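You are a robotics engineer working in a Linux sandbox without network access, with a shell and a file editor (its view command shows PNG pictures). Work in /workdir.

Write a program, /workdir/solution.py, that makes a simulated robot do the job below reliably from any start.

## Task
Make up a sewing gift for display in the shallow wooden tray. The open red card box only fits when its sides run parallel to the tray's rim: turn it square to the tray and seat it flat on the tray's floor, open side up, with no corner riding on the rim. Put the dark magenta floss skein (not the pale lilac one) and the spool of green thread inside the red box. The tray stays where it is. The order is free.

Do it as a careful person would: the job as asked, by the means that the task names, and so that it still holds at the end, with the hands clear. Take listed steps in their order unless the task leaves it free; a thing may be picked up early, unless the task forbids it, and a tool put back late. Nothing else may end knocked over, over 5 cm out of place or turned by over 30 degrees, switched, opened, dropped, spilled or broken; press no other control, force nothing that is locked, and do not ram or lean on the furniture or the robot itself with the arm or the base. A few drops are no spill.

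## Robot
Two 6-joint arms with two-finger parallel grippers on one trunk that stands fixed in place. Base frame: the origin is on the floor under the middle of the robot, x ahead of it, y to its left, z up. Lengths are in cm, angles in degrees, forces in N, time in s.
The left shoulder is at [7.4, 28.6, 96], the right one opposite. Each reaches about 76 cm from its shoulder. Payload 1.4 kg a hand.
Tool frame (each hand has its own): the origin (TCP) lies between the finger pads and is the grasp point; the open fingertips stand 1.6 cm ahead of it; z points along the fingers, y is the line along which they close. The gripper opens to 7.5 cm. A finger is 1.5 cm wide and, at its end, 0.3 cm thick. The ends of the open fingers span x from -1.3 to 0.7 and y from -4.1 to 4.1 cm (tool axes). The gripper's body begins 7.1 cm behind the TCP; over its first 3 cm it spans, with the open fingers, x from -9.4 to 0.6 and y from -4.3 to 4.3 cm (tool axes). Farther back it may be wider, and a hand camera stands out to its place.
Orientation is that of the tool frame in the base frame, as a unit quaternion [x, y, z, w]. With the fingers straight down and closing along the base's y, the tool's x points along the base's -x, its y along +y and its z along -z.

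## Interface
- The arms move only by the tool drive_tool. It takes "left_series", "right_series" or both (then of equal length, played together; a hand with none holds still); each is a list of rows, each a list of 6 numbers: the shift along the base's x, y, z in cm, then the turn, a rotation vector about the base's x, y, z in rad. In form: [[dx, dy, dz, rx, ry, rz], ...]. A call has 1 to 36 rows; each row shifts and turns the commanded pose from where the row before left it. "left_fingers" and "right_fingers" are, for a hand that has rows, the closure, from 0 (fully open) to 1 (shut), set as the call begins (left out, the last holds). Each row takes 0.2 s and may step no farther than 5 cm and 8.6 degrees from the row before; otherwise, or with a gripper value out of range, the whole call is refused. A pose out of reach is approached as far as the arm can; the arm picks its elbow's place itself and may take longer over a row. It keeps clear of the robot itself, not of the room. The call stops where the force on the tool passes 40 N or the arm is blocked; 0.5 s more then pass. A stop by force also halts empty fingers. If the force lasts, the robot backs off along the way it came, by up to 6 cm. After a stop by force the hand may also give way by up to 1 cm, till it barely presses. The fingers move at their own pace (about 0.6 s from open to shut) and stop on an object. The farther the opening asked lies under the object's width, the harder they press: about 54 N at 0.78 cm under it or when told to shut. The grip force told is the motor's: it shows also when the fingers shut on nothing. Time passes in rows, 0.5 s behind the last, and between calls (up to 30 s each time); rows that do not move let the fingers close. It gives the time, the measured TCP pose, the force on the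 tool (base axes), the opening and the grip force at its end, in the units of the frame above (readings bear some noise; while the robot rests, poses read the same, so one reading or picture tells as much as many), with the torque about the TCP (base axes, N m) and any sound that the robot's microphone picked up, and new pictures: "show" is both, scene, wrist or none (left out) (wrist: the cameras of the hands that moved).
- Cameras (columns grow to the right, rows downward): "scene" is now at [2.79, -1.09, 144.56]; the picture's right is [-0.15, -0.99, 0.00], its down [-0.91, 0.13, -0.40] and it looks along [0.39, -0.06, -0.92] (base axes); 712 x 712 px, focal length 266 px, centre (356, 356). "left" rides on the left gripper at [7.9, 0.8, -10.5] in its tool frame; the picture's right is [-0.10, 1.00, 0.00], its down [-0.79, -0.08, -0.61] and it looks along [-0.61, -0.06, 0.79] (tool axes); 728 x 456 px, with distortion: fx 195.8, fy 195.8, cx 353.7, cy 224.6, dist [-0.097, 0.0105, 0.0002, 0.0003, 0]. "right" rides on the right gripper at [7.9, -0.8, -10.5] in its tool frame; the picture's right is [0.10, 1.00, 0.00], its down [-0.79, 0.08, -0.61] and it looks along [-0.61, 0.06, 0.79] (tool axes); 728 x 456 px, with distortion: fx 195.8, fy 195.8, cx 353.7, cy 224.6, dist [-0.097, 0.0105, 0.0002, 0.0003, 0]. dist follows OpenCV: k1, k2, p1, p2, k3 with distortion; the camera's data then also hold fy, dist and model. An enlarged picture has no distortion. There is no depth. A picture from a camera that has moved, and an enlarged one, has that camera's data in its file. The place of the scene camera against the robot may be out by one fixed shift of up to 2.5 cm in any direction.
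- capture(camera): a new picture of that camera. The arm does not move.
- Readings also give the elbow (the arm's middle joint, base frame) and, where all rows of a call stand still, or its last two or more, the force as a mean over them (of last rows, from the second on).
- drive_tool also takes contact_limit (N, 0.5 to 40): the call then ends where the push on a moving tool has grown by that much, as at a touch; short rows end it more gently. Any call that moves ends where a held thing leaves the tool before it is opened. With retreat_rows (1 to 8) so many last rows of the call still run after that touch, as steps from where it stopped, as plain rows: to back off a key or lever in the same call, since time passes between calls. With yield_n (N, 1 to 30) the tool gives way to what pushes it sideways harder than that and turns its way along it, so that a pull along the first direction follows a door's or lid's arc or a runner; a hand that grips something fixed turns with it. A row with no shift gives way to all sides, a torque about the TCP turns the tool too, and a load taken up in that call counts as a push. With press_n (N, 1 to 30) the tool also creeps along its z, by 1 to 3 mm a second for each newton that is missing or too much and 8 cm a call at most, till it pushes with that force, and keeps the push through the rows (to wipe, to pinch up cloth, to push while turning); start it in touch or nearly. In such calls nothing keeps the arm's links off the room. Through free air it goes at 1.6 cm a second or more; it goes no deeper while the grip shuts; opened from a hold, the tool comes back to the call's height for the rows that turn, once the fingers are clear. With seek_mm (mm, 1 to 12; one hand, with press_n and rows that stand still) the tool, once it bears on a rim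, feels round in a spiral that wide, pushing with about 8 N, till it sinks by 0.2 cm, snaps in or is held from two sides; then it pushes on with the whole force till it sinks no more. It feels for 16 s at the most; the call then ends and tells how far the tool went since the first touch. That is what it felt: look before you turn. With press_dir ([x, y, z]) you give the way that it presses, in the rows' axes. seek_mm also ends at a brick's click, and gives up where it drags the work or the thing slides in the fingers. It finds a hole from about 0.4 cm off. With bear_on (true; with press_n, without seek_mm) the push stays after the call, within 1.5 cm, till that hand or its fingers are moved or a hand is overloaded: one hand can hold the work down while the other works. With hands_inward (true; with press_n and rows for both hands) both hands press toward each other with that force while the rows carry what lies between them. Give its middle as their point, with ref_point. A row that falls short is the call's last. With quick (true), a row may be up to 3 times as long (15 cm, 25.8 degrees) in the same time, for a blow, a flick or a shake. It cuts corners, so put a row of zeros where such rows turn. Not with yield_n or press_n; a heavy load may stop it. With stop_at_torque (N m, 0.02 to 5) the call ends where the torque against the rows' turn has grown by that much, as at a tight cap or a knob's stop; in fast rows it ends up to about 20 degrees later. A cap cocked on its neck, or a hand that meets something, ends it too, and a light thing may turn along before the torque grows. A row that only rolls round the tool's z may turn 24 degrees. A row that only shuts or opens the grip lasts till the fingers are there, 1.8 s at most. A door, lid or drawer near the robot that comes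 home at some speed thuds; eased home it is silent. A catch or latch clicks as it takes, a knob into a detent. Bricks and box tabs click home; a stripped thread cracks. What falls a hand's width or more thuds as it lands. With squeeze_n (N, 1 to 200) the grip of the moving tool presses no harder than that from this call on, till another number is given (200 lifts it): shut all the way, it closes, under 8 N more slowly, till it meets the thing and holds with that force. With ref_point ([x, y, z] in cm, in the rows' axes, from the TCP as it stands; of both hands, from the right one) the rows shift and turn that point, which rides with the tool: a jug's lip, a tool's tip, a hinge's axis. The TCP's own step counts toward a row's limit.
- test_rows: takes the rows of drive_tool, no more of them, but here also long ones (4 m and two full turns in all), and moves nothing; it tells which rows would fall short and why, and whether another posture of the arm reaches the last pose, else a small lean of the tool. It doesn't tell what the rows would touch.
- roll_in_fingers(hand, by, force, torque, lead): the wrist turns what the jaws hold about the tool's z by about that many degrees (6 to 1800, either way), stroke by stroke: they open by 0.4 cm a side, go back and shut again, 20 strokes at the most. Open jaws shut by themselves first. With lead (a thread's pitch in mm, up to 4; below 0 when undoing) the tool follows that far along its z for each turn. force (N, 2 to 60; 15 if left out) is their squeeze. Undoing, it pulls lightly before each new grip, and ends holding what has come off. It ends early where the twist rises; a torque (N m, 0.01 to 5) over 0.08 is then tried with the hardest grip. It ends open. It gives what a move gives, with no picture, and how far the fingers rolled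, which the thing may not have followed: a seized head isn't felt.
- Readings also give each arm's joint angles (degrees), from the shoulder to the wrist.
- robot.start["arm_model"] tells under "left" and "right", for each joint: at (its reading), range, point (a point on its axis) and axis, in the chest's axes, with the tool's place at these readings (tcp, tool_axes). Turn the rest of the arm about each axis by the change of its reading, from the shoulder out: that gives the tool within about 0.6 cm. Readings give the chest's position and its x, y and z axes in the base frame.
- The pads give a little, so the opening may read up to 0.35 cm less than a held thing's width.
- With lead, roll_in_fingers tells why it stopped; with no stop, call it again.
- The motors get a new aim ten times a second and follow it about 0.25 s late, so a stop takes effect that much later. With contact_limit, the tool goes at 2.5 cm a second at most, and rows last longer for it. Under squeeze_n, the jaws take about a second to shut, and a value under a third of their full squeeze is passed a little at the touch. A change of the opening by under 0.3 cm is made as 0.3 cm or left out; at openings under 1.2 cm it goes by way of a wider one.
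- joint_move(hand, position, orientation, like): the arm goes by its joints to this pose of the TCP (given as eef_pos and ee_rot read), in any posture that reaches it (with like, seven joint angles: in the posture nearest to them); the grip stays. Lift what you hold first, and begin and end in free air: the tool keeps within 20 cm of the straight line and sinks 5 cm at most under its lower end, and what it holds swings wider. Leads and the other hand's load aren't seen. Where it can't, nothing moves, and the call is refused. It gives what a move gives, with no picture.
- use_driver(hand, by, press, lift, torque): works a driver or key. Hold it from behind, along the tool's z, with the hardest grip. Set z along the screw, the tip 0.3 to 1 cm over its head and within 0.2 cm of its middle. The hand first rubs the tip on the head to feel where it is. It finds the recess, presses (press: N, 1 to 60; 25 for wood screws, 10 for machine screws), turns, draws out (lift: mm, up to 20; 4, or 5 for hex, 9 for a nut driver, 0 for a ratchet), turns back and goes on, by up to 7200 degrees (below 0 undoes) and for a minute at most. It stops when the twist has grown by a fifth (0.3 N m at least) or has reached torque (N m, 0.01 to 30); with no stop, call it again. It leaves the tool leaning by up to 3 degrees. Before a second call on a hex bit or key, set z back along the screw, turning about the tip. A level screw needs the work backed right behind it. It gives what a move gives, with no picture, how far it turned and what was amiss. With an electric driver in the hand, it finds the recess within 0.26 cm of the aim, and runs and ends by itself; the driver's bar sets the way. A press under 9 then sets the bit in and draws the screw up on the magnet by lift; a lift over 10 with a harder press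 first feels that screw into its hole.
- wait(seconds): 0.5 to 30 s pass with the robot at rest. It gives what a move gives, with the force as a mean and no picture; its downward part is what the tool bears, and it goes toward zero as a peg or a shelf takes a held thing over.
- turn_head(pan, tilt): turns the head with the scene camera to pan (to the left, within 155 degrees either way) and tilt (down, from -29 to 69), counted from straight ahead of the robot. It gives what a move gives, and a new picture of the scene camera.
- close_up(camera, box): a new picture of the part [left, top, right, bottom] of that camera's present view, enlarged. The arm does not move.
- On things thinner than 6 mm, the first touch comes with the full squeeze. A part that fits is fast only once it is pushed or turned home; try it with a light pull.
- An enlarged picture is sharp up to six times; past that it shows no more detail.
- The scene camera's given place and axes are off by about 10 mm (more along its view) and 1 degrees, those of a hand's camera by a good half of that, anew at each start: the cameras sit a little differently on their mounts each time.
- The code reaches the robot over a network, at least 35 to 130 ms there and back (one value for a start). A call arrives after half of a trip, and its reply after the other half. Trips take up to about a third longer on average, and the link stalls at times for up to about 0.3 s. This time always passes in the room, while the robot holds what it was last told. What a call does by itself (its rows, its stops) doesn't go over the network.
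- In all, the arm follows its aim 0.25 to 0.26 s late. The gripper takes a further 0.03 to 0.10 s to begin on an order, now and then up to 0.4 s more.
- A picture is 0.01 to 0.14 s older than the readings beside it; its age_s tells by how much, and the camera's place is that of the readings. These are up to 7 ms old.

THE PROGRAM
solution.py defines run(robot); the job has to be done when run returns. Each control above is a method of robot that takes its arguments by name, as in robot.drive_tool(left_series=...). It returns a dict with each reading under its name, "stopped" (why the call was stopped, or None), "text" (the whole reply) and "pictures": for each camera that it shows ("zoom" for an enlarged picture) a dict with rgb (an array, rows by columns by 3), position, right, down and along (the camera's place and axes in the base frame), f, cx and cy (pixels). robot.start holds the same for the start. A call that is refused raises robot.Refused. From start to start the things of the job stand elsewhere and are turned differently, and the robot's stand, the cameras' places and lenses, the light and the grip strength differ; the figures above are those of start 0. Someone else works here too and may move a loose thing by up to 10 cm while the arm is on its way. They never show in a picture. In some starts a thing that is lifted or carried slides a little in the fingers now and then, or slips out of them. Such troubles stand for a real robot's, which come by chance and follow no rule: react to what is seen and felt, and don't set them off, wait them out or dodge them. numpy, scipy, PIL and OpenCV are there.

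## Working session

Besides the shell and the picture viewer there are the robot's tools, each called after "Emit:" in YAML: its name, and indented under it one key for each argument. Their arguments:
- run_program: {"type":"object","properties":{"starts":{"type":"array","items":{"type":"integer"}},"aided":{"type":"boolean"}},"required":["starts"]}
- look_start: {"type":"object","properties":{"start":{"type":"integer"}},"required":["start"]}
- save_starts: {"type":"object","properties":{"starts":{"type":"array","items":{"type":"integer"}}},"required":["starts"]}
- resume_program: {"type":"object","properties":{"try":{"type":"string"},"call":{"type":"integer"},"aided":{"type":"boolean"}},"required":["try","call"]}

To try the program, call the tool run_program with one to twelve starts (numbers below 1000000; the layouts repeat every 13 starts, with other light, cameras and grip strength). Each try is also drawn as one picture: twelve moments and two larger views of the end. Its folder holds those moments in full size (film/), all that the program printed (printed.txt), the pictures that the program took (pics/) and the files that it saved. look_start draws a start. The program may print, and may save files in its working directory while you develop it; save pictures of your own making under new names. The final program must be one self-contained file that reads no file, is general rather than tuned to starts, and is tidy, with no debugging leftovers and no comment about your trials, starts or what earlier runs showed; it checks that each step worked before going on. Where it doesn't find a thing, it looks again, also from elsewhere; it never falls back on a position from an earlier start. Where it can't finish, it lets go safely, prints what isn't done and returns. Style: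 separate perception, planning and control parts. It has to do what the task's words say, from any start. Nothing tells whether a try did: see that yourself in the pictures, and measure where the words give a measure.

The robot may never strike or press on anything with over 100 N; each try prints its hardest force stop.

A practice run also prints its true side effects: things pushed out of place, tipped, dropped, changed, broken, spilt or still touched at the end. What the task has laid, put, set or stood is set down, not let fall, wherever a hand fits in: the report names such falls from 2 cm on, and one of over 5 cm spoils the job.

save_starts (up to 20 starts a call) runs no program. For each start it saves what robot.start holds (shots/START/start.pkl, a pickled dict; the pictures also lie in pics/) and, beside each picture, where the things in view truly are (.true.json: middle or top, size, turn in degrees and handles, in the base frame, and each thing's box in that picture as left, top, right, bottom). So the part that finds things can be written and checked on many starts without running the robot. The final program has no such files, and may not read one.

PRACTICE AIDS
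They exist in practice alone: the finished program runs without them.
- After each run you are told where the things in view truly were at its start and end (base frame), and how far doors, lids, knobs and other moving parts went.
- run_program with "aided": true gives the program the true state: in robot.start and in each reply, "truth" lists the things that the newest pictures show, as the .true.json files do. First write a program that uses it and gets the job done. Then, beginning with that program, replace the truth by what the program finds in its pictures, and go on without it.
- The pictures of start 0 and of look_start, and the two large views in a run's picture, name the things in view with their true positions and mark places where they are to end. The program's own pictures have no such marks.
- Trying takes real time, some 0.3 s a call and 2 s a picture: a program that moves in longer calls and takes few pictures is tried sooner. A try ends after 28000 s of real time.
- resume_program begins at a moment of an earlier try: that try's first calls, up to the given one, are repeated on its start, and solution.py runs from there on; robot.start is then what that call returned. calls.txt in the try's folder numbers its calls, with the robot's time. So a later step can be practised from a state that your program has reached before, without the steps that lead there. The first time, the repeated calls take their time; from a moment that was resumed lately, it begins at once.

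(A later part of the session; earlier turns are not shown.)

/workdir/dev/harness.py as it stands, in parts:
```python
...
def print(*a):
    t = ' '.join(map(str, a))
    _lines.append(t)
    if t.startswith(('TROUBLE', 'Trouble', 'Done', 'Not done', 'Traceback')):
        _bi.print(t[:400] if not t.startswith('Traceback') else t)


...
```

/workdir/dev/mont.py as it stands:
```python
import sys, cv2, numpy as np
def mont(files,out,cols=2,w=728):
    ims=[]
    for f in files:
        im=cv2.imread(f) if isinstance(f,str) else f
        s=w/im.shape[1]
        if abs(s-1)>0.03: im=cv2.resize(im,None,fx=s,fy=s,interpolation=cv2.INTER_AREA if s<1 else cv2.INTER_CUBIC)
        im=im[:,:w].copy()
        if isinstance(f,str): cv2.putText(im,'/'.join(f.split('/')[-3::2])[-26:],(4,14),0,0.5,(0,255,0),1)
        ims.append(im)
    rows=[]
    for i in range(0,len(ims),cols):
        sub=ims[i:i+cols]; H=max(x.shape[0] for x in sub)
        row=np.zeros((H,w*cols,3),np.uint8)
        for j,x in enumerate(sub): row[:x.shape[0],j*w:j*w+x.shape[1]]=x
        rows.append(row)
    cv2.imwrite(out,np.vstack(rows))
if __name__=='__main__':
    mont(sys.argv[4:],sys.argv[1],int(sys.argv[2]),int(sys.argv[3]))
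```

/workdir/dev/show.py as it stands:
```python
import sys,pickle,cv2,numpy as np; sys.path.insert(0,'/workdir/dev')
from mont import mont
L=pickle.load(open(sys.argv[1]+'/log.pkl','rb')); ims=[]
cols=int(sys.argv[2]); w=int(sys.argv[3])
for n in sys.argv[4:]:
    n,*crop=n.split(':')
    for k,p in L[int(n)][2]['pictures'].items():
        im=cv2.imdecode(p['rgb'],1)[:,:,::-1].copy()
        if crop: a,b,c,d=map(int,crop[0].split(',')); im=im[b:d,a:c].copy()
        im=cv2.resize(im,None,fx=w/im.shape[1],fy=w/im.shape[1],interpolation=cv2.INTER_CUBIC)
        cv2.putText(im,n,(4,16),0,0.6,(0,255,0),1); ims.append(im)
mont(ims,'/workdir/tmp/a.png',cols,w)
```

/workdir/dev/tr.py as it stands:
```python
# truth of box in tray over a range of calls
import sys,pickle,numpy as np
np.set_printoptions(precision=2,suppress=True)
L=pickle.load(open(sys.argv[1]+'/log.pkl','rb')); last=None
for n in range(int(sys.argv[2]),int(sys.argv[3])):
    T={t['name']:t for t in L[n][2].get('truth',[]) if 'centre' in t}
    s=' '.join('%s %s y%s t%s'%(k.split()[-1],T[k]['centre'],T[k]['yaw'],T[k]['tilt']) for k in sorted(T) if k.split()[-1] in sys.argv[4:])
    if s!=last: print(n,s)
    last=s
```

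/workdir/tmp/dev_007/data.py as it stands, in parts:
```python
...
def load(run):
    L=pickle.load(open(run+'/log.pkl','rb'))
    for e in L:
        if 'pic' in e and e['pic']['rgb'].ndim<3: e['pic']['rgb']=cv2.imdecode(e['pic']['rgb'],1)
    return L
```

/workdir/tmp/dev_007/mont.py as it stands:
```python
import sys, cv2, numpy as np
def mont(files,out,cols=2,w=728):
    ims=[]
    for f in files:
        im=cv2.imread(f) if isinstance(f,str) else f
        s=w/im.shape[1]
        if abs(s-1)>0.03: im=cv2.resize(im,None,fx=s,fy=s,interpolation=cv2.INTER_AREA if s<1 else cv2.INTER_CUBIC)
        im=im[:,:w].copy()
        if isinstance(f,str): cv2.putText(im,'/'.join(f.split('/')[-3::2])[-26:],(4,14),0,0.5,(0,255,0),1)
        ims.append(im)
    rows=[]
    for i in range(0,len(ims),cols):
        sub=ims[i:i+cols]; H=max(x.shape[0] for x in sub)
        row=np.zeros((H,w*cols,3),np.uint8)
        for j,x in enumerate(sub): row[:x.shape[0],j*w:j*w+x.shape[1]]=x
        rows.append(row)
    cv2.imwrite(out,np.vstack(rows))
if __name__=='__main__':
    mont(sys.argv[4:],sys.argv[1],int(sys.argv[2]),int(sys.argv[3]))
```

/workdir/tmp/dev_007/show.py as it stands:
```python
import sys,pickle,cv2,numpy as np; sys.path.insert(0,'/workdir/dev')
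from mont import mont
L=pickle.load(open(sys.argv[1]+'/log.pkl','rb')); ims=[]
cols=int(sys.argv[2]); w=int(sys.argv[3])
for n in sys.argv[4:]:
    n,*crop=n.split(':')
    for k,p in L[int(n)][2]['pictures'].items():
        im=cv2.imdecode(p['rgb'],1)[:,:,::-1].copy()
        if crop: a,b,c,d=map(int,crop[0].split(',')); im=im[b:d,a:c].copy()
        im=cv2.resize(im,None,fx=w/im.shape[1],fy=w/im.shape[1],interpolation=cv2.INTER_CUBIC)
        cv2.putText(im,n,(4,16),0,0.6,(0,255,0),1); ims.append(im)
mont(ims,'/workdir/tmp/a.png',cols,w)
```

View /workdir/tmp/a.png

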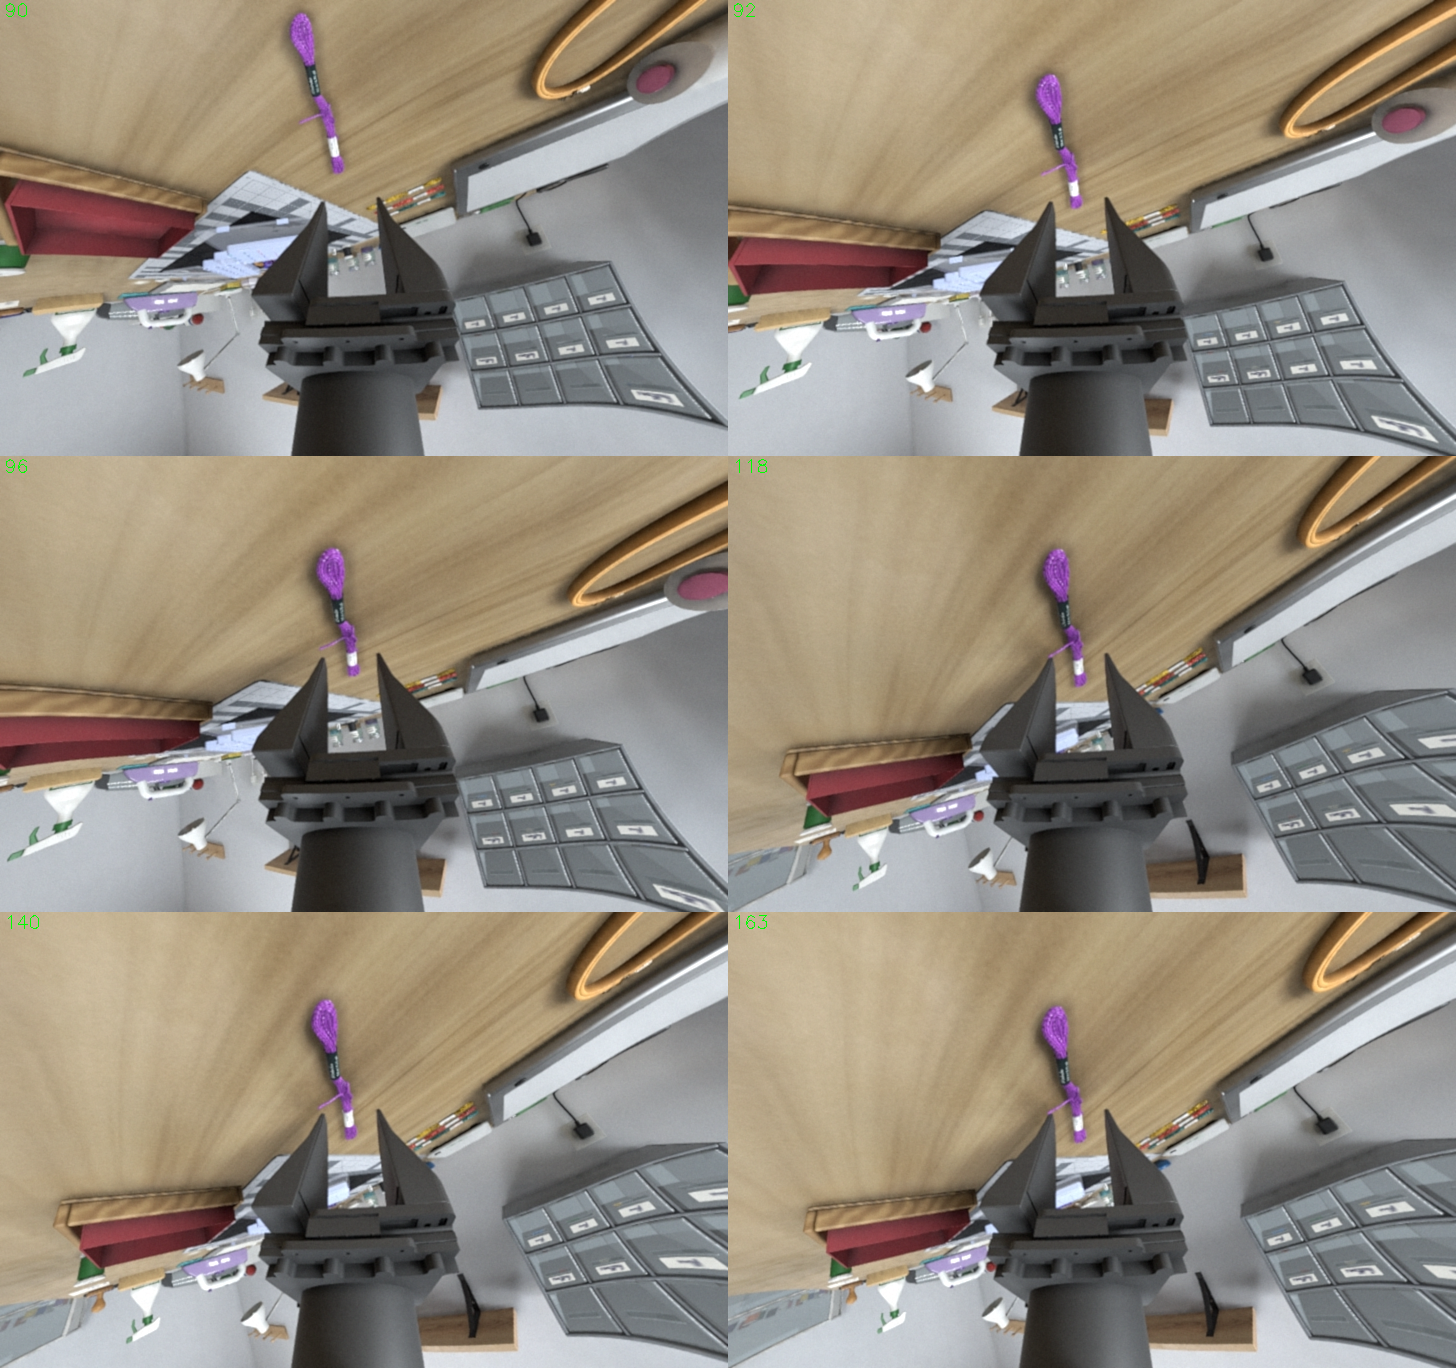

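```bash
cd /workdir; cat dev/t28.py; python3 - <<'E'
import pickle
L=pickle.load(open('runs/015_start81/log.pkl','rb'))
for t in L[96][2]['truth']:
    if 'skein' in str(t.get('name')): print(t)
E
for r in 010 011 012 013 014 015; do python3 dev/t28.py $r; done 2>&1 | cut -c1-170
```

```text
# skein grips: where along the true skein, opening, roll
import sys,glob,re,pickle,numpy as np
sys.path.insert(0,'/workdir/dev'); import sol as S
rows=[]
for d in sorted(sum([glob.glob('/workdir/runs/%s_*'%a) for a in sys.argv[1:]],[])):
    L=pickle.load(open(d+'/log.pkl','rb')); n=0; plan=None; name=None
    def tr(n):
        for k in range(n,0,-1):
            for t in L[k][2].get('truth',[]):
                if t['name']=='magenta floss skein' and 'centre' in t: return t
    for l in open(d+'/trace.txt'):
        m=re.match(r'\s+#(\d+)',l)
        if m:
            n=int(m.group(1)); a=L[n][1]
            if name=='skein' and a.get('squeeze_n')==25:
                h='left' if 'left_series' in a else 'right'
                t0=tr(first); t1=tr(n-1); t2=tr(n+1)
                if t0['tilt']>5: continue
                # sign: my heading against the true yaw
                sg=1 if abs(S.wrap(head-(t0['yaw']-44)))<90 else -1
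                g=S.nudge(plan); end=S.carry(g,S.FINGER_END); roll=np.degrees(np.arcsin(g[2,1]))
                rows.append((round(sg*end[0],1),'roll %3.0f w %.2f lifted %.2f tilt before %d after %d %s %s'%(roll,L[n][2][h+'_gripper_width'],L[n+1][2][h+'_gripper_width'],t1['tilt'],t2['tilt'],d[-11:],'STOP' if L[n][2]['stopped'] else '')))
        if l.startswith('scene') and 'skein[' in l: head=float(re.search(r'skein\[([^\]]*)\]',l).group(1).split()[5])
        if l.startswith('plan'):
            name=l.split()[1]; plan=np.array(re.search(r'\[([^\]]*)\]',l).group(1).split(),float); first=n
for r in sorted(rows): print(*r)
{'name': 'magenta floss skein', 'centre': [67.6, 26.7, 76.7], 'size': [12.1, 12.1, 1.4], 'yaw': -161.0, 'tilt': 1, 'foot_top_z': [75.8, 77.5]}
{'name': 'yellow floss skein', 'centre': [90.0, 27.0, 76.3], 'size': [14.8, 1.5, 0.7], 'yaw': -90.0, 'tilt': 0, 'foot_top_z': [76.0, 76.7]}
{'name': 'coral floss skein', 'centre': [94.0, 27.0, 76.3], 'size': [14.8, 1.5, 0.7], 'yaw': -90.0, 'tilt': 0, 'foot_top_z': [76.0, 76.7]}
{'name': 'teal floss skein', 'centre': [98.0, 27.0, 76.3], 'size': [14.8, 1.5, 0.7], 'yaw': -90.0, 'tilt': 0, 'foot_top_z': [76.0, 76.7]}
0.0 roll   0 w 0.28 lifted 0.24 tilt before 1 after 1 010_start39 
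-0.0 roll   0 w 0.29 lifted 0.25 tilt before 1 after 42 010_start31 
-0.0 roll   0 w 0.29 lifted 0.25 tilt before 1 after 43 010_start28 
0.0 roll   0 w 0.34 lifted 0.24 tilt before 1 after 21 010_start32 
-0.0 roll   0 w 0.47 lifted 0.39 tilt before 1 after 4 010_start38 
0.0 roll  -0 w 0.30 lifted 0.27 tilt before 1 after 38 010_start34 
-0.0 roll  -0 w 0.41 lifted 0.27 tilt before 1 after 37 010_start33 
-0.0 roll  -0 w 0.42 lifted 0.38 tilt before 1 after 4 010_start36 
-0.0 roll  -0 w 0.42 lifted 0.39 tilt before 1 after 4 010_start30 
-0.0 roll  -0 w 0.49 lifted 0.40 tilt before 1 after 1 010_start37 
-0.0 roll -10 w 0.31 lifted 0.24 tilt before 1 after 0 010_start35 
1.5 roll   0 w 0.26 lifted 0.23 tilt before 26 after 9 010_start29 
-1.5 roll -10 w 0.25 lifted 0.20 tilt before 1 after 17 011_start48 
-0.0 roll   0 w 0.19 lifted 0.19 tilt before 1 after 86 011_start41 
0.0 roll   0 w 0.31 lifted 0.26 tilt before 1 after 43 011_start45 
-0.0 roll   0 w 0.34 lifted 0.26 tilt before 1 after 37 011_start40 
-0.0 roll   0 w 0.41 lifted 0.37 tilt before 1 after 10 011_start51 
-0.0 roll   0 w 0.43 lifted 0.23 tilt before 1 after 44 011_start44 
0.0 roll  -0 w 0.23 lifted 0.22 tilt before 1 after 57 011_start47 
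-0.0 roll  -0 w 0.41 lifted 0.34 tilt before 1 after 25 011_start50 
-0.0 roll  -0 w 0.41 lifted 0.38 tilt before 1 after 5 011_start49 
-0.0 roll  -0 w 0.42 lifted 0.29 tilt before 1 after 38 011_start43 
-0.0 roll  -0 w 0.43 lifted 0.41 tilt before 1 after 1 011_start46 
1.5 roll   0 w 0.29 lifted 0.23 tilt before 28 after 5 011_start42 
-0.0 roll   0 w 0.26 lifted 0.24 tilt before 1 after 41 012_start54 
0.0 roll   0 w 0.27 lifted 0.25 tilt before 1 after 1 012_start60 
0.0 roll   0 w 0.28 lifted 0.24 tilt before 1 after 34 012_start52 
0.0 roll   0 w 0.28 lifted 0.28 tilt before 1 after 38 012_start58 
-0.0 roll   0 w 0.32 lifted 0.26 tilt before 1 after 31 012_start57 
-0.0 roll   0 w 0.32 lifted 0.28 tilt before 1 after 40 012_start53 
-0.0 roll  -0 w 0.42 lifted 0.39 tilt before 1 after 4 012_start63 
-0.0 roll  -0 w 0.43 lifted 0.43 tilt before 1 after 3 012_start59 
-0.0 roll  -0 w 0.50 lifted 0.42 tilt before 1 after 28 012_start62 
-0.0 roll -10 w 0.26 lifted 0.21 tilt before 1 after 21 012_start61 
0.0 roll -10 w 0.37 lifted 0.25 tilt before 1 after 22 012_start56 
1.5 roll   0 w 0.22 lifted 0.22 tilt before 23 after 1 012_start55 
0.0 roll   0 w 0.29 lifted 0.25 tilt before 1 after 9 013_start65 
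0.0 roll   0 w 0.34 lifted 0.30 tilt before 1 after 39 013_start71 
0.0 roll   0 w 0.35 lifted 0.26 tilt before 1 after 1 013_start67 
-0.0 roll   0 w 0.37 lifted 0.31 tilt before 1 after 27 013_start64 
-0.0 roll   0 w 0.38 lifted 0.27 tilt before 1 after 24 013_start71 
-0.0 roll   0 w 0.45 lifted 0.28 tilt before 1 after 35 013_start70 
-0.0 roll   0 w 0.46 lifted 0.26 tilt before 1 after 40 013_start66 
-0.0 roll  -0 w 0.42 lifted 0.34 tilt before 1 after 23 013_start72 
0.0 roll -10 w 0.34 lifted 0.26 tilt before 1 after 25 013_start69 
1.5 roll   0 w 0.25 lifted 0.21 tilt before 21 after 3 013_start68 
1.5 roll   0 w 0.49 lifted 0.41 tilt before 1 after 2 013_start66 
-1.0 roll   0 w 0.50 lifted 0.38 tilt before 1 after 4 014_start73 
0.0 roll   0 w 0.30 lifted 0.26 tilt before 1 after 5 014_start78 
0.0 roll   0 w 0.30 lifted 0.27 tilt before 1 after 4 014_start80 
0.0 roll   0 w 0.33 lifted 0.27 tilt before 1 after 38 014_start80 
-0.0 roll   0 w 0.35 lifted 0.25 tilt before 1 after 39 014_start79 
0.0 roll   0 w 0.37 lifted 0.30 tilt before 1 after 7 014_start74 
-0.0 roll   0 w 0.38 lifted 0.26 tilt before 1 after 39 014_start66 
-0.0 roll   0 w 0.44 lifted 0.32 tilt before 1 after 24 014_start77 
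-0.0 roll  -0 w 0.43 lifted 0.29 tilt before 1 after 39 014_start76 
-0.0 roll  -0 w 0.48 lifted 0.40 tilt before 1 after 1 014_start75 
-0.0 roll -10 w 0.22 lifted 0.18 tilt before 1 after 11 014_start74 
1.0 roll  -0 w 0.40 lifted 0.34 tilt before 1 after 24 014_start75 
1.0 roll  10 w 0.00 lifted 2.60 tilt before 34 after 16 014_start81 STOP
1.0 roll  10 w 0.22 lifted 0.20 tilt before 35 after 3 014_start81 
0.0 roll   0 w 0.29 lifted 0.24 tilt before 1 after 1 015_start78 
0.0 roll   0 w 0.30 lifted 0.26 tilt before 1 after 1 015_start86 
0.0 roll   0 w 0.36 lifted 0.26 tilt before 1 after 1 015_start84 
-0.0 roll   0 w 0.43 lifted 0.24 tilt before 1 after 43 015_start83 
-0.0 roll   0 w 0.43 lifted 0.28 tilt before 1 after 30 015_start79 
-0.0 roll  -0 w 0.30 lifted 0.26 tilt before 1 after 41 015_start88 
-0.0 roll  -0 w 0.40 lifted 0.40 tilt before 1 after 3 015_start82 
-0.0 roll  -0 w 0.42 lifted 0.39 tilt before 1 after 3 015_start85 
-0.0 roll  -0 w 0.42 lifted 0.39 tilt before 1 after 4 015_start88 
-0.0 roll  10 w 0.00 lifted 2.60 tilt before 1 after 1 015_start81 STOP
0.0 roll  20 w 0.00 lifted 2.60 tilt before 1 after 1 015_start81 
0.0 roll  20 w 0.00 lifted 2.60 tilt before 1 after 1 015_start81 
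0.0 roll  20 w 0.04 lifted 2.64 tilt before 1 after 1 015_start81 
-0.0 roll -10 w 0.29 lifted 0.22 tilt before 1 after 25 015_start87 
```

```bash
cd /workdir; grep -v "^      #.* capture\|close_up" runs/015_start86/trace.txt | awk '/Trouble with the skein/{f=1} f' | head -50 | cut -c1-230; python3 dev/tr.py runs/015_start86 85 140 magenta box | cut -c1-200 | head
```

```text
Trouble with the skein: the left hand was stopped: the held thing left the tool. Looking again.
scene 77.97 tray[50.83 -1.64 77.97  0.    0.   89.4 ] box[50.76 -1.3  78.44  0.08  0.07 89.14] skein[ 51.38   7.15  81.58  -5.26 -13.8  -41.51] spool[39.32  2.68 77.94 -0.04 -0.26 -0.  ] ['skein', 'spool']
plan skein left 6.4 [ -3.55   0.23   0.89  -3.   154.48 -13.52]
      #99 t174 l d[ 17.34 -39.46   0.87] r[5.1 7.8 4. ] -> [47.39  3.77 99.71] F[-10.5   7.5  -4.6] w7.49 
      #102 t178 l d[-17.39  39.23  -1.71] r[-5.  -7.1 -3.9] -> [29.65 42.94 98.54] F[ 0.  -2.2 -1.6] w7.49 
Trouble with the skein: the left hand's camera does not show the box. Looking again.
scene 77.97 tray[50.83 -1.64 77.97  0.    0.   89.41] box[50.76 -1.3  78.44  0.13  0.06 89.13] skein[ 51.42   7.15  81.58  -5.29 -13.85 -41.59] spool[39.33  2.68 77.94 -0.1  -0.31 -0.  ] ['skein', 'spool']
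plan skein left 6.4 [ -3.55   0.23   0.89  -3.   154.48 -13.52]
      #106 t186 l d[ 17.53 -39.55   0.85] r[5.4 7.3 3.8] -> [47.4   3.67 99.67] F[-5.6  4.3 -2.8] w7.49 
      #109 t190 l d[-17.4   39.33  -1.67] r[-5.2 -7.  -3.5] -> [29.73 43.   98.51] F[-1.5 -3.1 -1.8] w7.49 
Trouble with the skein: the left hand's camera does not show the box. Looking again.
scene 77.97 tray[50.81 -1.64 77.97  0.    0.   89.39] box[50.68 -1.3  78.4   0.71  0.62 89.13] skein[ 51.49   7.11  81.58  -5.16 -13.58 -41.4 ] spool[39.32  2.67 77.95 -0.13 -0.29  0.  ] ['skein', 'spool']
plan skein left 6.6 [ -3.55   0.23   0.89  -3.   154.48 -13.52]
      #113 t197 l d[ 17.37 -39.6    0.85] r[5.4 7.4 4.1] -> [47.29  3.73 99.74] F[-10.    6.4  -5. ] w7.49 
      #116 t203 l d[-17.29  39.27  -1.74] r[-4.8 -7.2 -3.9] -> [29.67 43.02 98.56] F[-1.6 -5.7 -2.3] w7.49 
Trouble with the skein: the box is no longer where it was. Looking again.
scene 77.97 tray[50.81 -1.64 77.97  0.    0.   89.4 ] box[50.78 -1.3  78.44  0.04 -0.06 89.14] skein[ 51.28   7.11  81.77  -3.39  -9.51 -39.13] spool[39.32  2.68 77.94 -0.03 -0.27 -0.  ] ['skein', 'spool']
plan skein left 5.3 [ -3.55   0.     0.91   0.   155.    -0.  ]
      #120 t210 l d[ 15.53 -38.23   1.03] r[2.4 3.5 4.2] -> [45.37  5.09 99.72] F[-4.1  2.9 -2.3] w7.49 
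errors left [-2.57 -0.43  1.16] [-0.84  0.61 -0.67] cam [-0.41  0.1  -1.09]
plan skein left 5.3 [ -3.55   0.     0.91   0.   155.    -0.  ]
      #123 t215 l d[  5.65   4.76 -10.83] r[-2.6 -3.6 -3.8] -> [51.06  9.63 89.04] F[ 1.2 -1.1  1.7] w3.80 
      #125 t218 l d[-0.28  1.31 -4.3 ] r[ 0.7 -1.3 -7.9] -> [50.85 10.98 84.9 ] F[ 0.3 -0.8  1.8] w3.80 
      #127 t220 l d[-0.33  0.61 -2.27] r[ 0.4 -0.4 -2.2] -> [50.57 11.58 82.63] F[-0.6 -1.5  1.3] w3.80 
      #129 t222 l d[-0.3   0.39 -2.07] r[ 0.1 -0.  -0.6] -> [50.32 11.89 80.49] F[-0.2 -0.6  2. ] w3.80 
      #130 t226 l d[0. 0. 0.] r[0. 0. 0.] -> [50.24 11.95 80.34] F[-1.8  0.   0.5] w0.00 
   still holds False
      #131 t228 l d[0. 0. 0.] r[0. 0. 0.] -> [50.23 11.95 80.32] F[0.  0.  1.6] w2.61 
      #132 t231 l d[0.   0.   8.48] r[ 0. -0.  0.] -> [50.53 11.93 88.83] F[ 3.5 -0.1 -2.9] w2.61 
      #133 t235 l d[-20.53  31.07   9.17] r[-0.8  2.  10.6] -> [29.74 42.96 98.44] F[-1.3 -3.4 -1.4] w7.49 
Trouble with the skein: the fingers missed the skein. Looking again.
scene 77.97 tray[50.83 -1.64 77.97  0.    0.   89.4 ] box[50.77 -1.3  78.43  0.09  0.05 89.15] skein[ 51.42   7.15  81.58  -5.29 -13.85 -41.59] spool[39.33  2.67 77.95 -0.11 -0.31 -0.  ] ['skein', 'spool']
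plan spool right 0.0 [ -0.31  -0.31   2.55 -61.68 148.9   10.88]
      #137 t242 r d[17.28 38.48  0.64] r[-7.3  6.7 -7.8] -> [47.18 -4.73 99.5 ] F[-5.4 -3.6 -3.4] w7.49 
errors right [-2.72 -0.6   1.68] [-0.59  0.05  0.19] cam [-0.22  0.41  0.42]
plan spool right 0.0 [ -0.31  -0.31   2.55 -61.68 148.9   10.88]
      #140 t246 r d[ -5.45   7.7  -12.68] r[-2.9  4.4 12.3] -> [41.78  3.12 87.05] F[0.7 0.2 1.4] w6.01 
      #142 t249 r d[-0.16 -0.06 -4.05] r[-0.2 -0.1  0.2] -> [41.82  3.16 83.02] F[ 0.  -0.6  0.7] w6.01 
      #143 t250 r d[-0.2  -0.1  -0.02] r[ 0.2 -0.3  0. ] -> [41.59  2.98 82.71] F[4.8 3.6 0.2] w6.01 
      #144 t252 r d[0.03 0.08 0.29] r[0.2 0.1 0. ] -> [41.65  3.09 82.95] F[ 0.  -1.  -1.6] w6.01 
      #146 t255 r d[ 0.12 -0.01 -3.87] r[-0.1 -0.1 -0.1] -> [41.81  3.08 79.32] F[-0.6  0.4  0.9] w6.01 
      #147 t257 r d[-0.04 -0.   -0.24] r[-0.3  0.3 -0. ] -> [41.62  3.13 79.  ] F[-3.6 -2.6  1.2] w6.01 
      #149 t261 r d[0. 0. 0.] r[0. 0. 0.] -> [41.79  3.23 78.91] F[1.3 2.  1.1] w2.54 
      #150 t264 r d[0.   0.   5.16] r[ 0. -0.  0.] -> [41.74  3.16 83.74] F[-0.6  0.9 -2.6] w2.54 
   held spool [   0.48    0.16    2.21   61.9  -148.78  -10.92] at [39.12  2.87 83.17 -0.55 -0.11 -0.08]
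      #152 t267 r d[ 8.84 -7.9   0.17] r[ 0.5  0.3 -0.8] -> [50.53 -4.56 84.26] F[-6.  -3.2 -0.4] w2.54 
   held spool [   0.49    0.14    2.18   61.9  -148.78  -10.92] at [47.84 -4.81 83.55  0.18 -0.18 -0.81]
      #154 t269 r d[ 0.14 -0.19 -0.76] r[-0.2  0.3 -0. ] -> [50.62 -4.77 83.61] F[-2.9 -0.8  1.2] w2.54 
   held spool [   0.26    0.16    2.75   61.9  -148.79  -10.91] at [48.24 -4.68 82.37  0.05 -0.2  -1.12]
      #156 t272 r d[-0.27 -0.33 -1.98] r[-0.   0.3  0.3] -> [50.5  -5.02 81.65] F[0.3 0.3 2.2] w2.54 
85 box [53.6, -0.7, 78.1] y-90.0 t0
90 box [53.6, -0.7, 78.1] y-90.0 t0 box [75.1, -14.9, 77.3] y137.0 t0
95 box [53.6, -0.7, 78.1] y-90.0 t0
99 box [53.6, -0.7, 78.1] y-90.0 t0 box [75.1, -14.9, 77.3] y137.0 t0
102 box [53.6, -0.7, 78.1] y-90.0 t0
106 box [53.6, -0.7, 78.1] y-90.0 t0 box [75.1, -14.9, 77.3] y137.0 t0
109 box [53.6, -0.7, 78.1] y-90.0 t0
113 box [53.6, -0.7, 78.1] y-90.0 t0 box [75.1, -14.9, 77.3] y137.0 t0
116 box [53.6, -0.7, 78.1] y-90.0 t0
120 box [53.6, -0.7, 78.1] y-90.0 t0 box [75.1, -14.9, 77.3] y137.0 t0
```

```bash
cd /workdir; grep -v "^      #.* capture\|close_up" runs/015_start87/trace.txt | awk '/Trouble with the skein/{f=1} f' | head -70 | cut -c1-230; cat dev/tr.py
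```

```text
Trouble with the skein: the left hand was stopped: the held thing left the tool. Looking again.
scene 76.50 tray[49.97  3.43 76.5   0.    0.   30.  ] box[50.38  3.46 77.05  0.02  0.05 30.05] skein[55.03 13.57 78.7  -0.04  1.4   3.1 ] spool[ 53.15 -13.83  76.47  -0.23  -0.29   0.  ] ['skein', 'spool']
plan skein left 5.7 [  3.45   0.23   0.89  -3.   154.48 -13.52]
      #126 t219 l d[ 15.52 -35.89   0.34] r[6.9 4.8 5.4] -> [45.54  7.31 99.31] F[-5.   3.7 -1.8] w7.49 
errors left [-1.69  0.09  0.38] [-0.61  2.41 -4.17] cam [-0.28 -0.51 -0.75]
plan skein left 5.5 [  3.45   0.23   0.89  -3.   154.48 -13.52]
      #129 t224 l d[ 14.63   6.59 -12.19] r[-10.4   4.5  34.2] -> [60.18 13.49 87.33] F[-15.    4.   -1.2] w3.78 
      #131 t227 l d[ 2.36  0.24 -4.26] r[0.1 0.1 0.3] -> [62.72 13.81 83.27] F[-7.5  1.4 -0.6] w3.78 
      #132 t229 l d[-0.18 -0.08 -0.2 ] r[ 0.2  0.3 -0.4] -> [62.29 13.72 82.61] F[-5.   0.2 -0.3] w3.78 
      #133 t230 l d[0.25 0.01 0.46] r[-0.2 -0.6  0.1] -> [62.94 13.74 83.77] F[-7.8  1.8 -2.2] w3.78 
      #135 t233 l d[ 0.   -0.    4.35] r[ 0. -0.  0.] -> [62.74 13.83 87.23] F[ 2.2  0.4 -0.9] w3.78 
      #136 t237 l d[-32.74  29.17  10.77] r[  5.7 -11.  -38.5] -> [29.98 42.94 98.84] F[ 1.  -2.4 -2.3] w7.49 
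Trouble with the skein: the skein is no longer where it was. Looking again.
scene 76.50 tray[49.97  3.43 76.5   0.    0.   30.02] box[50.38  3.46 77.05 -0.    0.03 30.06] skein[55.13 13.58 78.7  -0.04  1.4   3.1 ] spool[ 53.17 -13.84  76.48  -0.31  -0.21   0.  ] ['skein', 'spool']
plan skein left 5.6 [  3.45   0.23   0.89  -3.   154.48 -13.52]
      #140 t248 l d[ 17.55 -36.85  -0.32] r[9.4 9.2 5.4] -> [47.74  6.35 98.65] F[-4.8  2.5 -2.3] w7.49 
errors left [-1.39  0.38  0.07] [ 0.07  2.01 -4.42] cam [-0.28 -0.51 -0.75]
plan skein left 5.7 [  3.45   0.23   0.89  -3.   154.48 -13.52]
      #143 t252 l d[ 12.24   7.27 -11.21] r[-9.7 -0.5 34.7] -> [60.12 13.52 87.56] F[-3.6  0.6 -0.5] w3.78 
      #145 t255 l d[ 2.31  0.18 -4.18] r[ 0.  -0.1 -0. ] -> [62.57 13.67 83.59] F[-8.7  2.3 -0.8] w3.78 
      #146 t257 l d[-0.14  0.03 -0.21] r[ 0.1  0.  -0.3] -> [62.17 13.79 82.96] F[ 8.1 -2.6 -0.2] w3.78 
      #147 t258 l d[ 0.26 -0.09  0.42] r[ 0.1 -0.3 -0.1] -> [62.62 13.61 83.96] F[-8.3  2.8  0.2] w3.78 
      #149 t261 l d[0.   0.   4.47] r[ 0. -0.  0.] -> [62.23 13.64 87.29] F[ 1.1  0.2 -2.7] w3.78 
      #150 t265 l d[-32.23  29.36  10.71] r[  4.3 -11.5 -38.2] -> [29.91 43.22 98.77] F[-0.2 -2.4 -1.6] w7.49 
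Trouble with the skein: the skein is no longer where it was. Looking again.
scene 76.50 tray[49.97  3.43 76.5   0.    0.   30.01] box[50.38  3.46 77.05  0.01  0.05 30.05] skein[55.13 13.58 78.7  -0.04  1.4   3.14] spool[ 53.17 -13.84  76.48  -0.31  -0.21   0.  ] ['skein', 'spool']
plan skein left 5.7 [  3.45   0.23   0.89  -3.   154.48 -13.52]
      #154 t272 l d[ 15.4  -36.27   0.27] r[7.7 5.1 5.6] -> [45.31  7.17 99.05] F[-4.1  3.  -2.3] w7.49 
errors left [-1.69  0.08  0.4 ] [-0.63  2.45 -4.2 ] cam [-0.28 -0.51 -0.75]
plan skein left 5.6 [  3.45   0.23   0.89  -3.   154.48 -13.52]
      #157 t276 l d[ 14.96   6.75 -11.94] r[-9.9  4.2 33.8] -> [60.32 13.66 87.36] F[-8.3  1.7 -1.2] w3.78 
      #159 t280 l d[ 2.38  0.13 -4.31] r[0.4 0.  0.2] -> [62.93 13.84 83.23] F[-6.3  1.5 -0.5] w3.78 
      #160 t281 l d[-0.23 -0.05 -0.18] r[-0.1  0.2 -0.3] -> [62.61 13.67 82.87] F[ 5.9 -1.7  0.3] w3.78 
      #161 t282 l d[0.09 0.12 0.18] r[ 0.1 -0.4  0.3] -> [62.58 13.95 82.63] F[ 1.1 -0.8 -1.3] w3.78 
      #163 t285 l d[ 3.07 -0.29 -1.66] r[-0.4 -0.6 -0.6] -> [64.06 13.6  81.93] F[-5.6  0.   0.8] w3.78 
      #164 t286 l d[ 1.59  0.06 -0.96] r[ 0.1  0.1 -0.5] -> [63.73 13.79 80.81] F[ 2.6 -1.3 -0.9] w3.78 
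      #165 t287 l d[ 1.92 -0.13  0.16] r[-0.2 -0.9 -0.2] -> [63.61 13.89 80.77] F[-3.2 -0.2 -1.6] w3.78 
   relax [  1.07  14.39 -25.95   9.8   -0.91   1.93] place
      #166 t289 l d[-1.71 -0.35  0.83] r[0.3 1.4 0.8] -> [61.76 13.76 82.31] F[-2.7  0.7 -0.2] w3.78 
      #167 t291 l d[0.   0.   5.79] r[ 0. -0.  0.] -> [61.52 13.73 88.65] F[-1.2  0.3  0.1] w3.78 
      #168 t295 l d[-31.52  29.27   9.35] r[  5.  -12.6 -39. ] -> [30.09 42.8  98.22] F[-1.2 -2.2 -1.7] w7.49 
Trouble with the skein: the left hand does not get where it should. Looking again.
scene 76.50 tray[49.97  3.43 76.5   0.    0.   30.01] box[50.39  3.46 77.04 -0.01  0.01 30.06] skein[55.13 13.58 78.7  -0.04  1.4   3.17] spool[ 53.17 -13.84  76.48  -0.36  -0.2    0.  ] ['skein', 'spool']
plan skein left 5.6 [  3.45   0.23   0.89  -3.   154.48 -13.52]
      #172 t301 l d[ 17.45 -36.71   0.28] r[8.5 8.7 4.9] -> [47.52  6.34 98.73] F[-5.5  4.4 -2.5] w7.49 
errors left [-1.43  0.41  0.05] [ 0.09  1.94 -4.4 ] cam [-0.28 -0.51 -0.75]
plan skein left 5.8 [  3.45   0.23   0.89  -3.   154.48 -13.52]
      #175 t306 l d[ 12.49   7.25 -11.28] r[-9.6  0.1 34.5] -> [60.25 13.46 87.81] F[-9.6  2.4 -1.8] w3.78 
      #177 t310 l d[ 2.33  0.23 -4.42] r[ 0.1 -0.2  0.1] -> [62.81 13.42 83.42] F[-7.9  1.9  0.2] w3.78 
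      #178 t311 l d[-0.23  0.27 -0.03] r[ 0.4  0.1 -0.4] -> [62.26 13.78 82.94] F[ 8.4 -2.4 -0.5] w3.78 
      #179 t313 l d[ 0.32 -0.09  0.45] r[-0.3 -0.7 -0. ] -> [62.73 13.77 83.34] F[-13.6   3.5  -0.5] w3.78 
      #181 t314 l d[ 2.81 -0.15 -2.02] r[ 0.1  0.1 -0.6] -> [63.51 13.67 82.08] F[-3.5  0.6  1.4] w3.78 
      #182 t316 l d[ 2.03 -0.05 -0.76] r[-0.1 -0.5 -0.7] -> [63.76 13.68 82.53] F[-0.2 -0.9  0.7] w3.78 
      #183 t317 l d[ 1.78 -0.06 -1.21] r[-0.1  0.1 -0.4] -> [63.57 13.75 81.7 ] F[ 0.4 -0.2 -1.7] w3.78 
   relax [ 1.33  8.3  -9.46  0.16 -1.42  2.36] place
      #184 t318 l d[-0.72 -0.71  2.38] r[0.3 0.7 1.1] -> [62.89 13.53 83.14] F[-0.1  1.3 -1.8] w3.78 
      #185 t319 l d[0.   0.   5.31] r[ 0. -0.  0.] -> [63.05 13.39 85.49] F[-0.5 -0.4 -2.1] w3.78 
      #186 t324 l d[-33.05  29.61  12.51] r[  5.  -10.9 -38.7] -> [29.7 42.7 98. ] F[-1.  -3.2 -3.1] w7.49 
Trouble with the skein: the left hand does not get where it should. Looking again.
scene 76.50 tray[49.97  3.43 76.5   0.    0.   30.  ] box[50.39  3.46 77.04  0.01  0.04 30.05] skein[55.13 13.58 78.7  -0.04  1.4   3.15] spool[ 53.17 -13.84  76.48  -0.31  -0.21   0.  ] ['skein', 'spool']
plan spool right 0.3 [ -0.14  -0.54   2.51 -96.66 125.97  21.43]
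      #190 t335 r d[15.87 42.24  1.45] r[-4.7  6.8 -2.3] -> [46.02 -0.99 99.77] F[-5.2 -4.7 -3.1] w7.49 
errors right [-1.27 -0.18  0.03] [0.09 2.26 0.53] cam [ 0.71 -0.2  -0.33]
plan spool right 0.1 [ -0.38  -0.22   2.55 -41.55 155.05   7.33]
      #193 t339 r d[  8.04 -12.88 -12.77] r[-3.7  3.  -7.3] -> [ 54.02 -13.84  87.14] F[-1.5 -0.3  0.9] w6.01 
      #195 t342 r d[ 0.23 -0.1  -4.17] r[ 0.1 -0.1  0.2] -> [ 54.24 -13.81  82.91] F[-0.8  0.2  1.4] w6.01 
      #197 t345 r d[ 0.06 -0.11 -3.87] r[ 0.2 -0.3  0.1] -> [ 54.28 -13.97  79.01] F[-1.9 -0.8  1.6] w6.01 
      #199 t349 r d[0. 0. 0.] r[0. 0. 0.] -> [ 54.14 -14.01  78.66] F[-1.9 -0.8  1.1] w2.56 
      #200 t353 r d[0.   0.   5.69] r[-0. -0. -0.] -> [ 54.31 -13.98  84.11] F[-0.4  0.5 -2.8] w2.56 
   held spool [  -0.28    0.17    2.76   41.57 -155.45   -7.01] at [ 53.99 -13.41  81.64   0.1   -0.13   0.34]
# truth of box in tray over a range of calls
import sys,pickle,numpy as np
np.set_printoptions(precision=2,suppress=True)
L=pickle.load(open(sys.argv[1]+'/log.pkl','rb')); last=None
for n in range(int(sys.argv[2]),int(sys.argv[3])):
    T={t['name']:t for t in L[n][2].get('truth',[]) if 'centre' in t}
    s=' '.join('%s %s y%s t%s'%(k.split()[-1],T[k]['centre'],T[k]['yaw'],T[k]['tilt']) for k in sorted(T) if k.split()[-1] in sys.argv[4:])
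    if s!=last: print(n,s)
    last=s
```

```bash
cd /workdir; python3 dev/show.py runs/015_start86 2 600 101 122 126 128; cp tmp/a.png tmp/a86.png; python3 dev/show.py runs/015_start87 2 600 124 128 130 134;  python3 - <<'E'
import cv2,numpy as np
a=cv2.imread('/workdir/tmp/a86.png');b=cv2.imread('/workdir/tmp/a.png')
print(a.shape,b.shape)
E
```

```text
(749, 1200, 3) (976, 1200, 3)
```

View /workdir/tmp/a86.png

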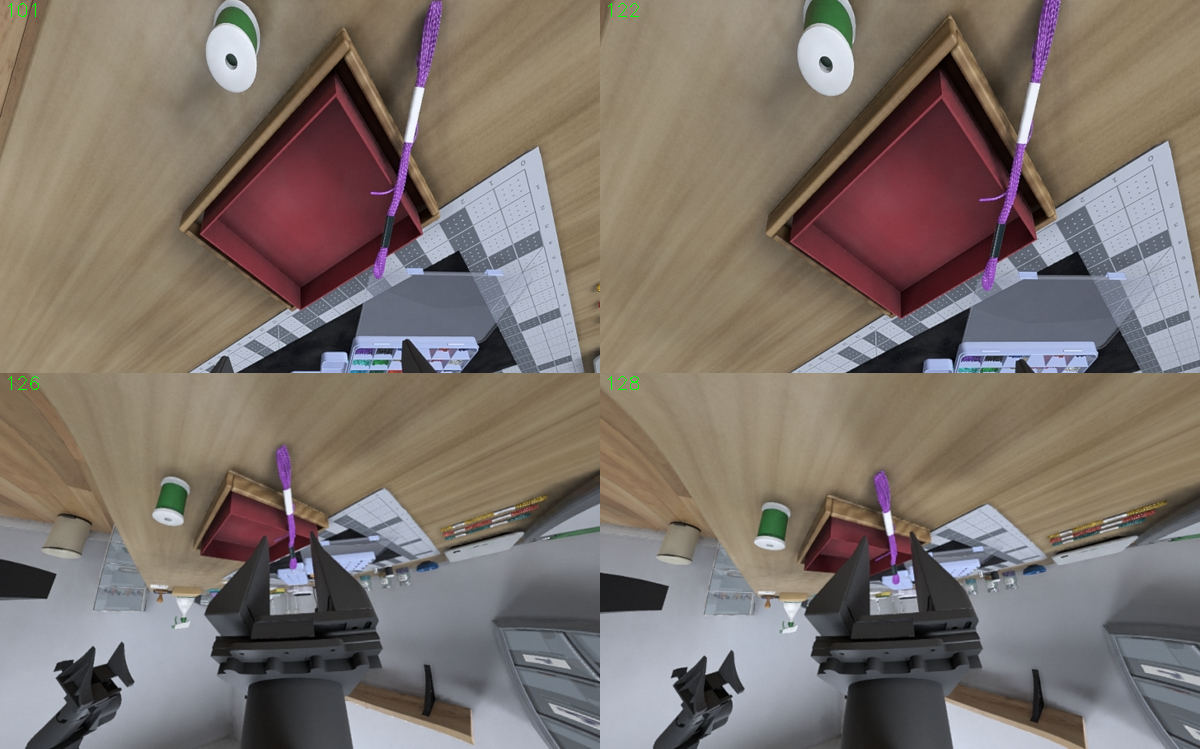

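View /workdir/tmp/a.png

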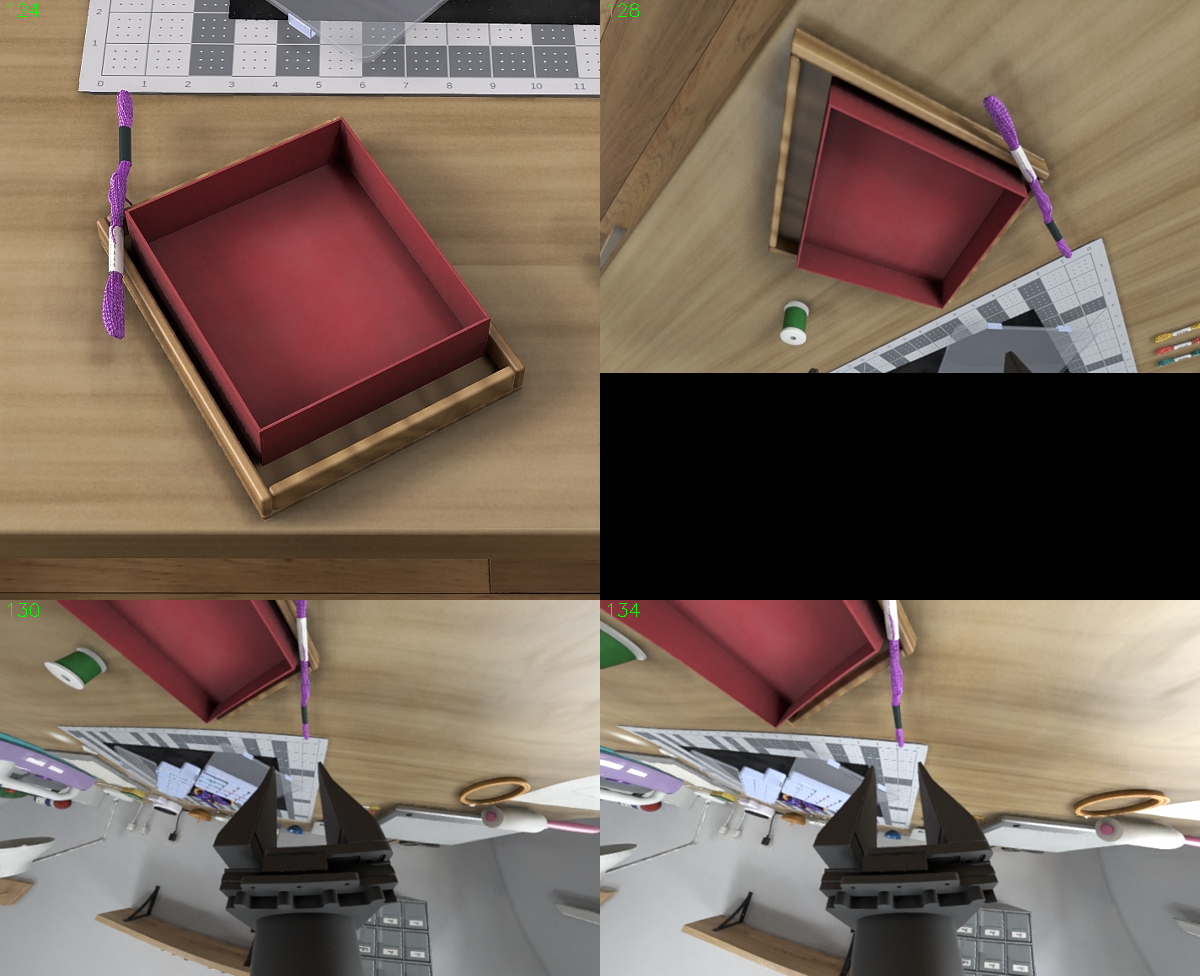

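```bash
cd /workdir; cat dev/t11.py; ls dev; python3 - <<'E'
import pickle,numpy as np
L=pickle.load(open('runs/015_start81/log.pkl','rb'))
m=L[0][2]['arm_model']['left']; print(m['range'],m['at'])
E
```

```text
import sys; sys.path.insert(0,'/workdir/dev')
from replay import *
import io,contextlib
ims=[]
for a in sys.argv[3:]:
    run,last,*which=a.split(':')
    with contextlib.redirect_stdout(io.StringIO()): S,R,fits=replay('runs/'+run,int(last))
    for i in (which or ['-1']):
        n,v,of,g,f,st=fits[int(i)]
        print(run,n,st,f.matched,f.share,S.step_of(S.inverse(g)@f.pose))
        ims.append(draw(S,v,[(of,g,(255,200,0)),(of,f.pose,(0,255,0))],3,60))
mont(ims,'tmp/a.png',int(sys.argv[1]),int(sys.argv[2]))
audit.py
build.sh
data.py
ed.py
harness.py
inject.py
kin0.py
margins.py
mkset.py
mont.py
p1_base.py
p2_fit.py
p3_find.py
p4_arm.py
p5_plan.py
p6_control.py
replay.py
seatlog.py
show.py
sol.py
summ.py
t1.py
t10.py
t11.py
t12.py
t13.py
t14.py
t15.py
t16.py
t2.py
t20.py
t21.py
t22.py
t23.py
t24.py
t25.py
t26.py
t27.py
t28.py
t3.py
t4.py
t5.py
t6.py
t7.py
t8.py
t9.py
tr.py
viz.py
[[-148.0, 173.0], [-88.0, 118.0], [0.0, 0.0], [2.0, 175.0], [-88.0, 88.0], [2.0, 178.0], [-118.0, 118.0]] [44.47, 17.49, 0.0, 82.7, 79.46, 90.33, 44.14]
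```

```bash
cd /workdir; cat dev/replay.py; sed -n 1,40p dev/viz.py; cat dev/t27.py
```

```text
"""Offline replay: python3 dev/replay.py runs/X last_call [cols width fit_index...]"""
import os; os.environ['OMP_NUM_THREADS']='1'
import sys,pickle,cv2,numpy as np,importlib,inspect
sys.path.insert(0,'/workdir/dev')
from mont import mont
from viz import draw
np.set_printoptions(precision=2,suppress=True,linewidth=200)
class Stop(BaseException): pass
def load(run):
    return pickle.load(open(run+'/log.pkl','rb'))
def dec(r):
    r=dict(r); r['pictures']={k:{**p,'rgb':cv2.imdecode(p['rgb'],1)} for k,p in r['pictures'].items()}; return r
class Replay:
    class Refused(Exception): pass
    def __init__(s,L,last): s.L,s.n,s.last=L,0,last; s.start=dec(L[0][2])
    def __getattr__(s,name):
        def call(**a):
            s.n+=1
            if s.n>s.last or s.n>=len(s.L): raise Stop('end')
            if s.L[s.n][0]!=name: raise Stop('diverged at %d: %s vs %s'%(s.n,name,s.L[s.n][0]))
            return dec(s.L[s.n][2])
        return call
def replay(run,last,S=None,quiet=False):
    S=S or importlib.import_module('sol'); R=Replay(load(run),last); fits=[]
    orig=S.fit_outline
    def fo(view,of,guess,doubt,search=None):
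        f=orig(view,of,guess,doubt,search)
        st=[x.function for x in inspect.stack()[1:4]]
        import copy
        v=copy.copy(view); v.pose=view.pose.copy()
        fits.append((R.n,v,of,guess,f,st))
        if not quiet: print('  fit',len(fits)-1,'#%d'%R.n,'<'.join(st),f.matched,round(f.share,2),S.step_of(S.inverse(guess)@f.pose))
        return f
    S.fit_outline=fo
    try: S.run(R)
    except Stop as e: print(e)
    S.fit_outline=orig
    return S,R,fits
def show(S,fits,idx,cols,w,crop=40):
    ims=[]
    for i in idx:
        n,v,of,g,f,st=fits[i]
        ims.append(draw(S,v,[(of,g,(255,200,0)),(of,f.pose,(0,255,0))],3,crop))
    mont(ims,'/workdir/tmp/a.png',cols,w)
if __name__=='__main__':
    S,R,fits=replay(sys.argv[1],int(sys.argv[2]))
    if len(sys.argv)>3: show(S,fits,[int(i) for i in sys.argv[5:]],int(sys.argv[3]),int(sys.argv[4]))
import cv2, numpy as np
def draw(S,view,items,scale=1,crop=None):
    im=np.ascontiguousarray(view.rgb[:,:,::-1].astype(np.uint8))
    im=cv2.resize(im,None,fx=scale,fy=scale,interpolation=cv2.INTER_CUBIC)
    allp=[]
    for of,pose,col in items:
        pose=np.linalg.inv(view.pose)@pose
        o,px,sp,n=S.lay_out(view,of(np.linalg.inv(pose)[:3,3]),pose)
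        allp.append(px)
        for p,s in zip(px,sp):
            a=((p-0.35*s+0.5)*scale-0.5)*16; b=((p+0.35*s+0.5)*scale-0.5)*16
            cv2.line(im,tuple(a.astype(int)),tuple(b.astype(int)),col,1,cv2.LINE_AA,4)
    if crop is not None:
        p=np.vstack(allp); lo=np.maximum((p.min(0)-crop)*scale,0).astype(int); hi=((p.max(0)+crop)*scale).astype(int)
        im=im[lo[1]:hi[1],lo[0]:hi[0]]
    return im
# bearings fits: variants of settle_box on logged pictures
import os; os.environ['OMP_NUM_THREADS']='1'
import sys,glob,pickle,numpy as np
sys.path.insert(0,'/workdir/dev')
from replay import dec
import sol as S
from multiprocessing import Pool
np.set_printoptions(precision=2,suppress=True,linewidth=200)
def truth(L,n,name):
    for k in list(range(n,max(n-14,-1),-1))+list(range(n,0,-1))+[0]:
        for t in L[k][2].get('truth',[]):
            if t['name']==name and 'centre' in t:
                h={'floss tray':1.1,'red gift box':1.7}[name]
                return S.shift(*t['centre'])@S.turn(z=t['yaw'])@S.shift(z=-h)
def one(d):
    L=pickle.load(open(d+'/log.pkl','rb')); out=[]
    for n in range(2,len(L)):
        if L[n][0]=='close_up' and L[n][1]['camera']!='scene' and L[n-1][0]=='capture':
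            plain=S.View(dec(L[n-1][2])['pictures'][L[n][1]['camera']]); z=S.View(dec(L[n][2])['pictures']['zoom'])
            box,tray=truth(L,n,'red gift box'),truth(L,n,'floss tray')
            seen,view=S.find_box(plain,lambda *a:z)
            if seen is None: out.append((d,n,None)); continue
            seen=seen@S.turn(z=180*(seen[:3,0]@box[:3,0]<0))
            tr=seen@S.inverse(box)@tray
            a=S.settle_box(view,seen,tr)
            b=S.fit_box(view,seen,[5,5,5,8,8,10],30,tr)
            out.append((d,n,(a.matched,a.share,b.matched,b.share,S.step_of(S.inverse(a.pose)@b.pose))))
    return out
if __name__=='__main__':
    ds=sorted(sum([glob.glob('/workdir/runs/%s_*'%a) for a in sys.argv[1:]],[]))
    R=sum(Pool(2).map(one,ds),[]); print(len(R))
    for d,n,r in R:
        if r is None or np.linalg.norm(r[4][:3])>0.2 or np.linalg.norm(r[4][3:])>0.8 or r[1]<0.8: print(d.split('/')[-1],n,r and '%d %.2f | %d %.2f %s'%r)
```

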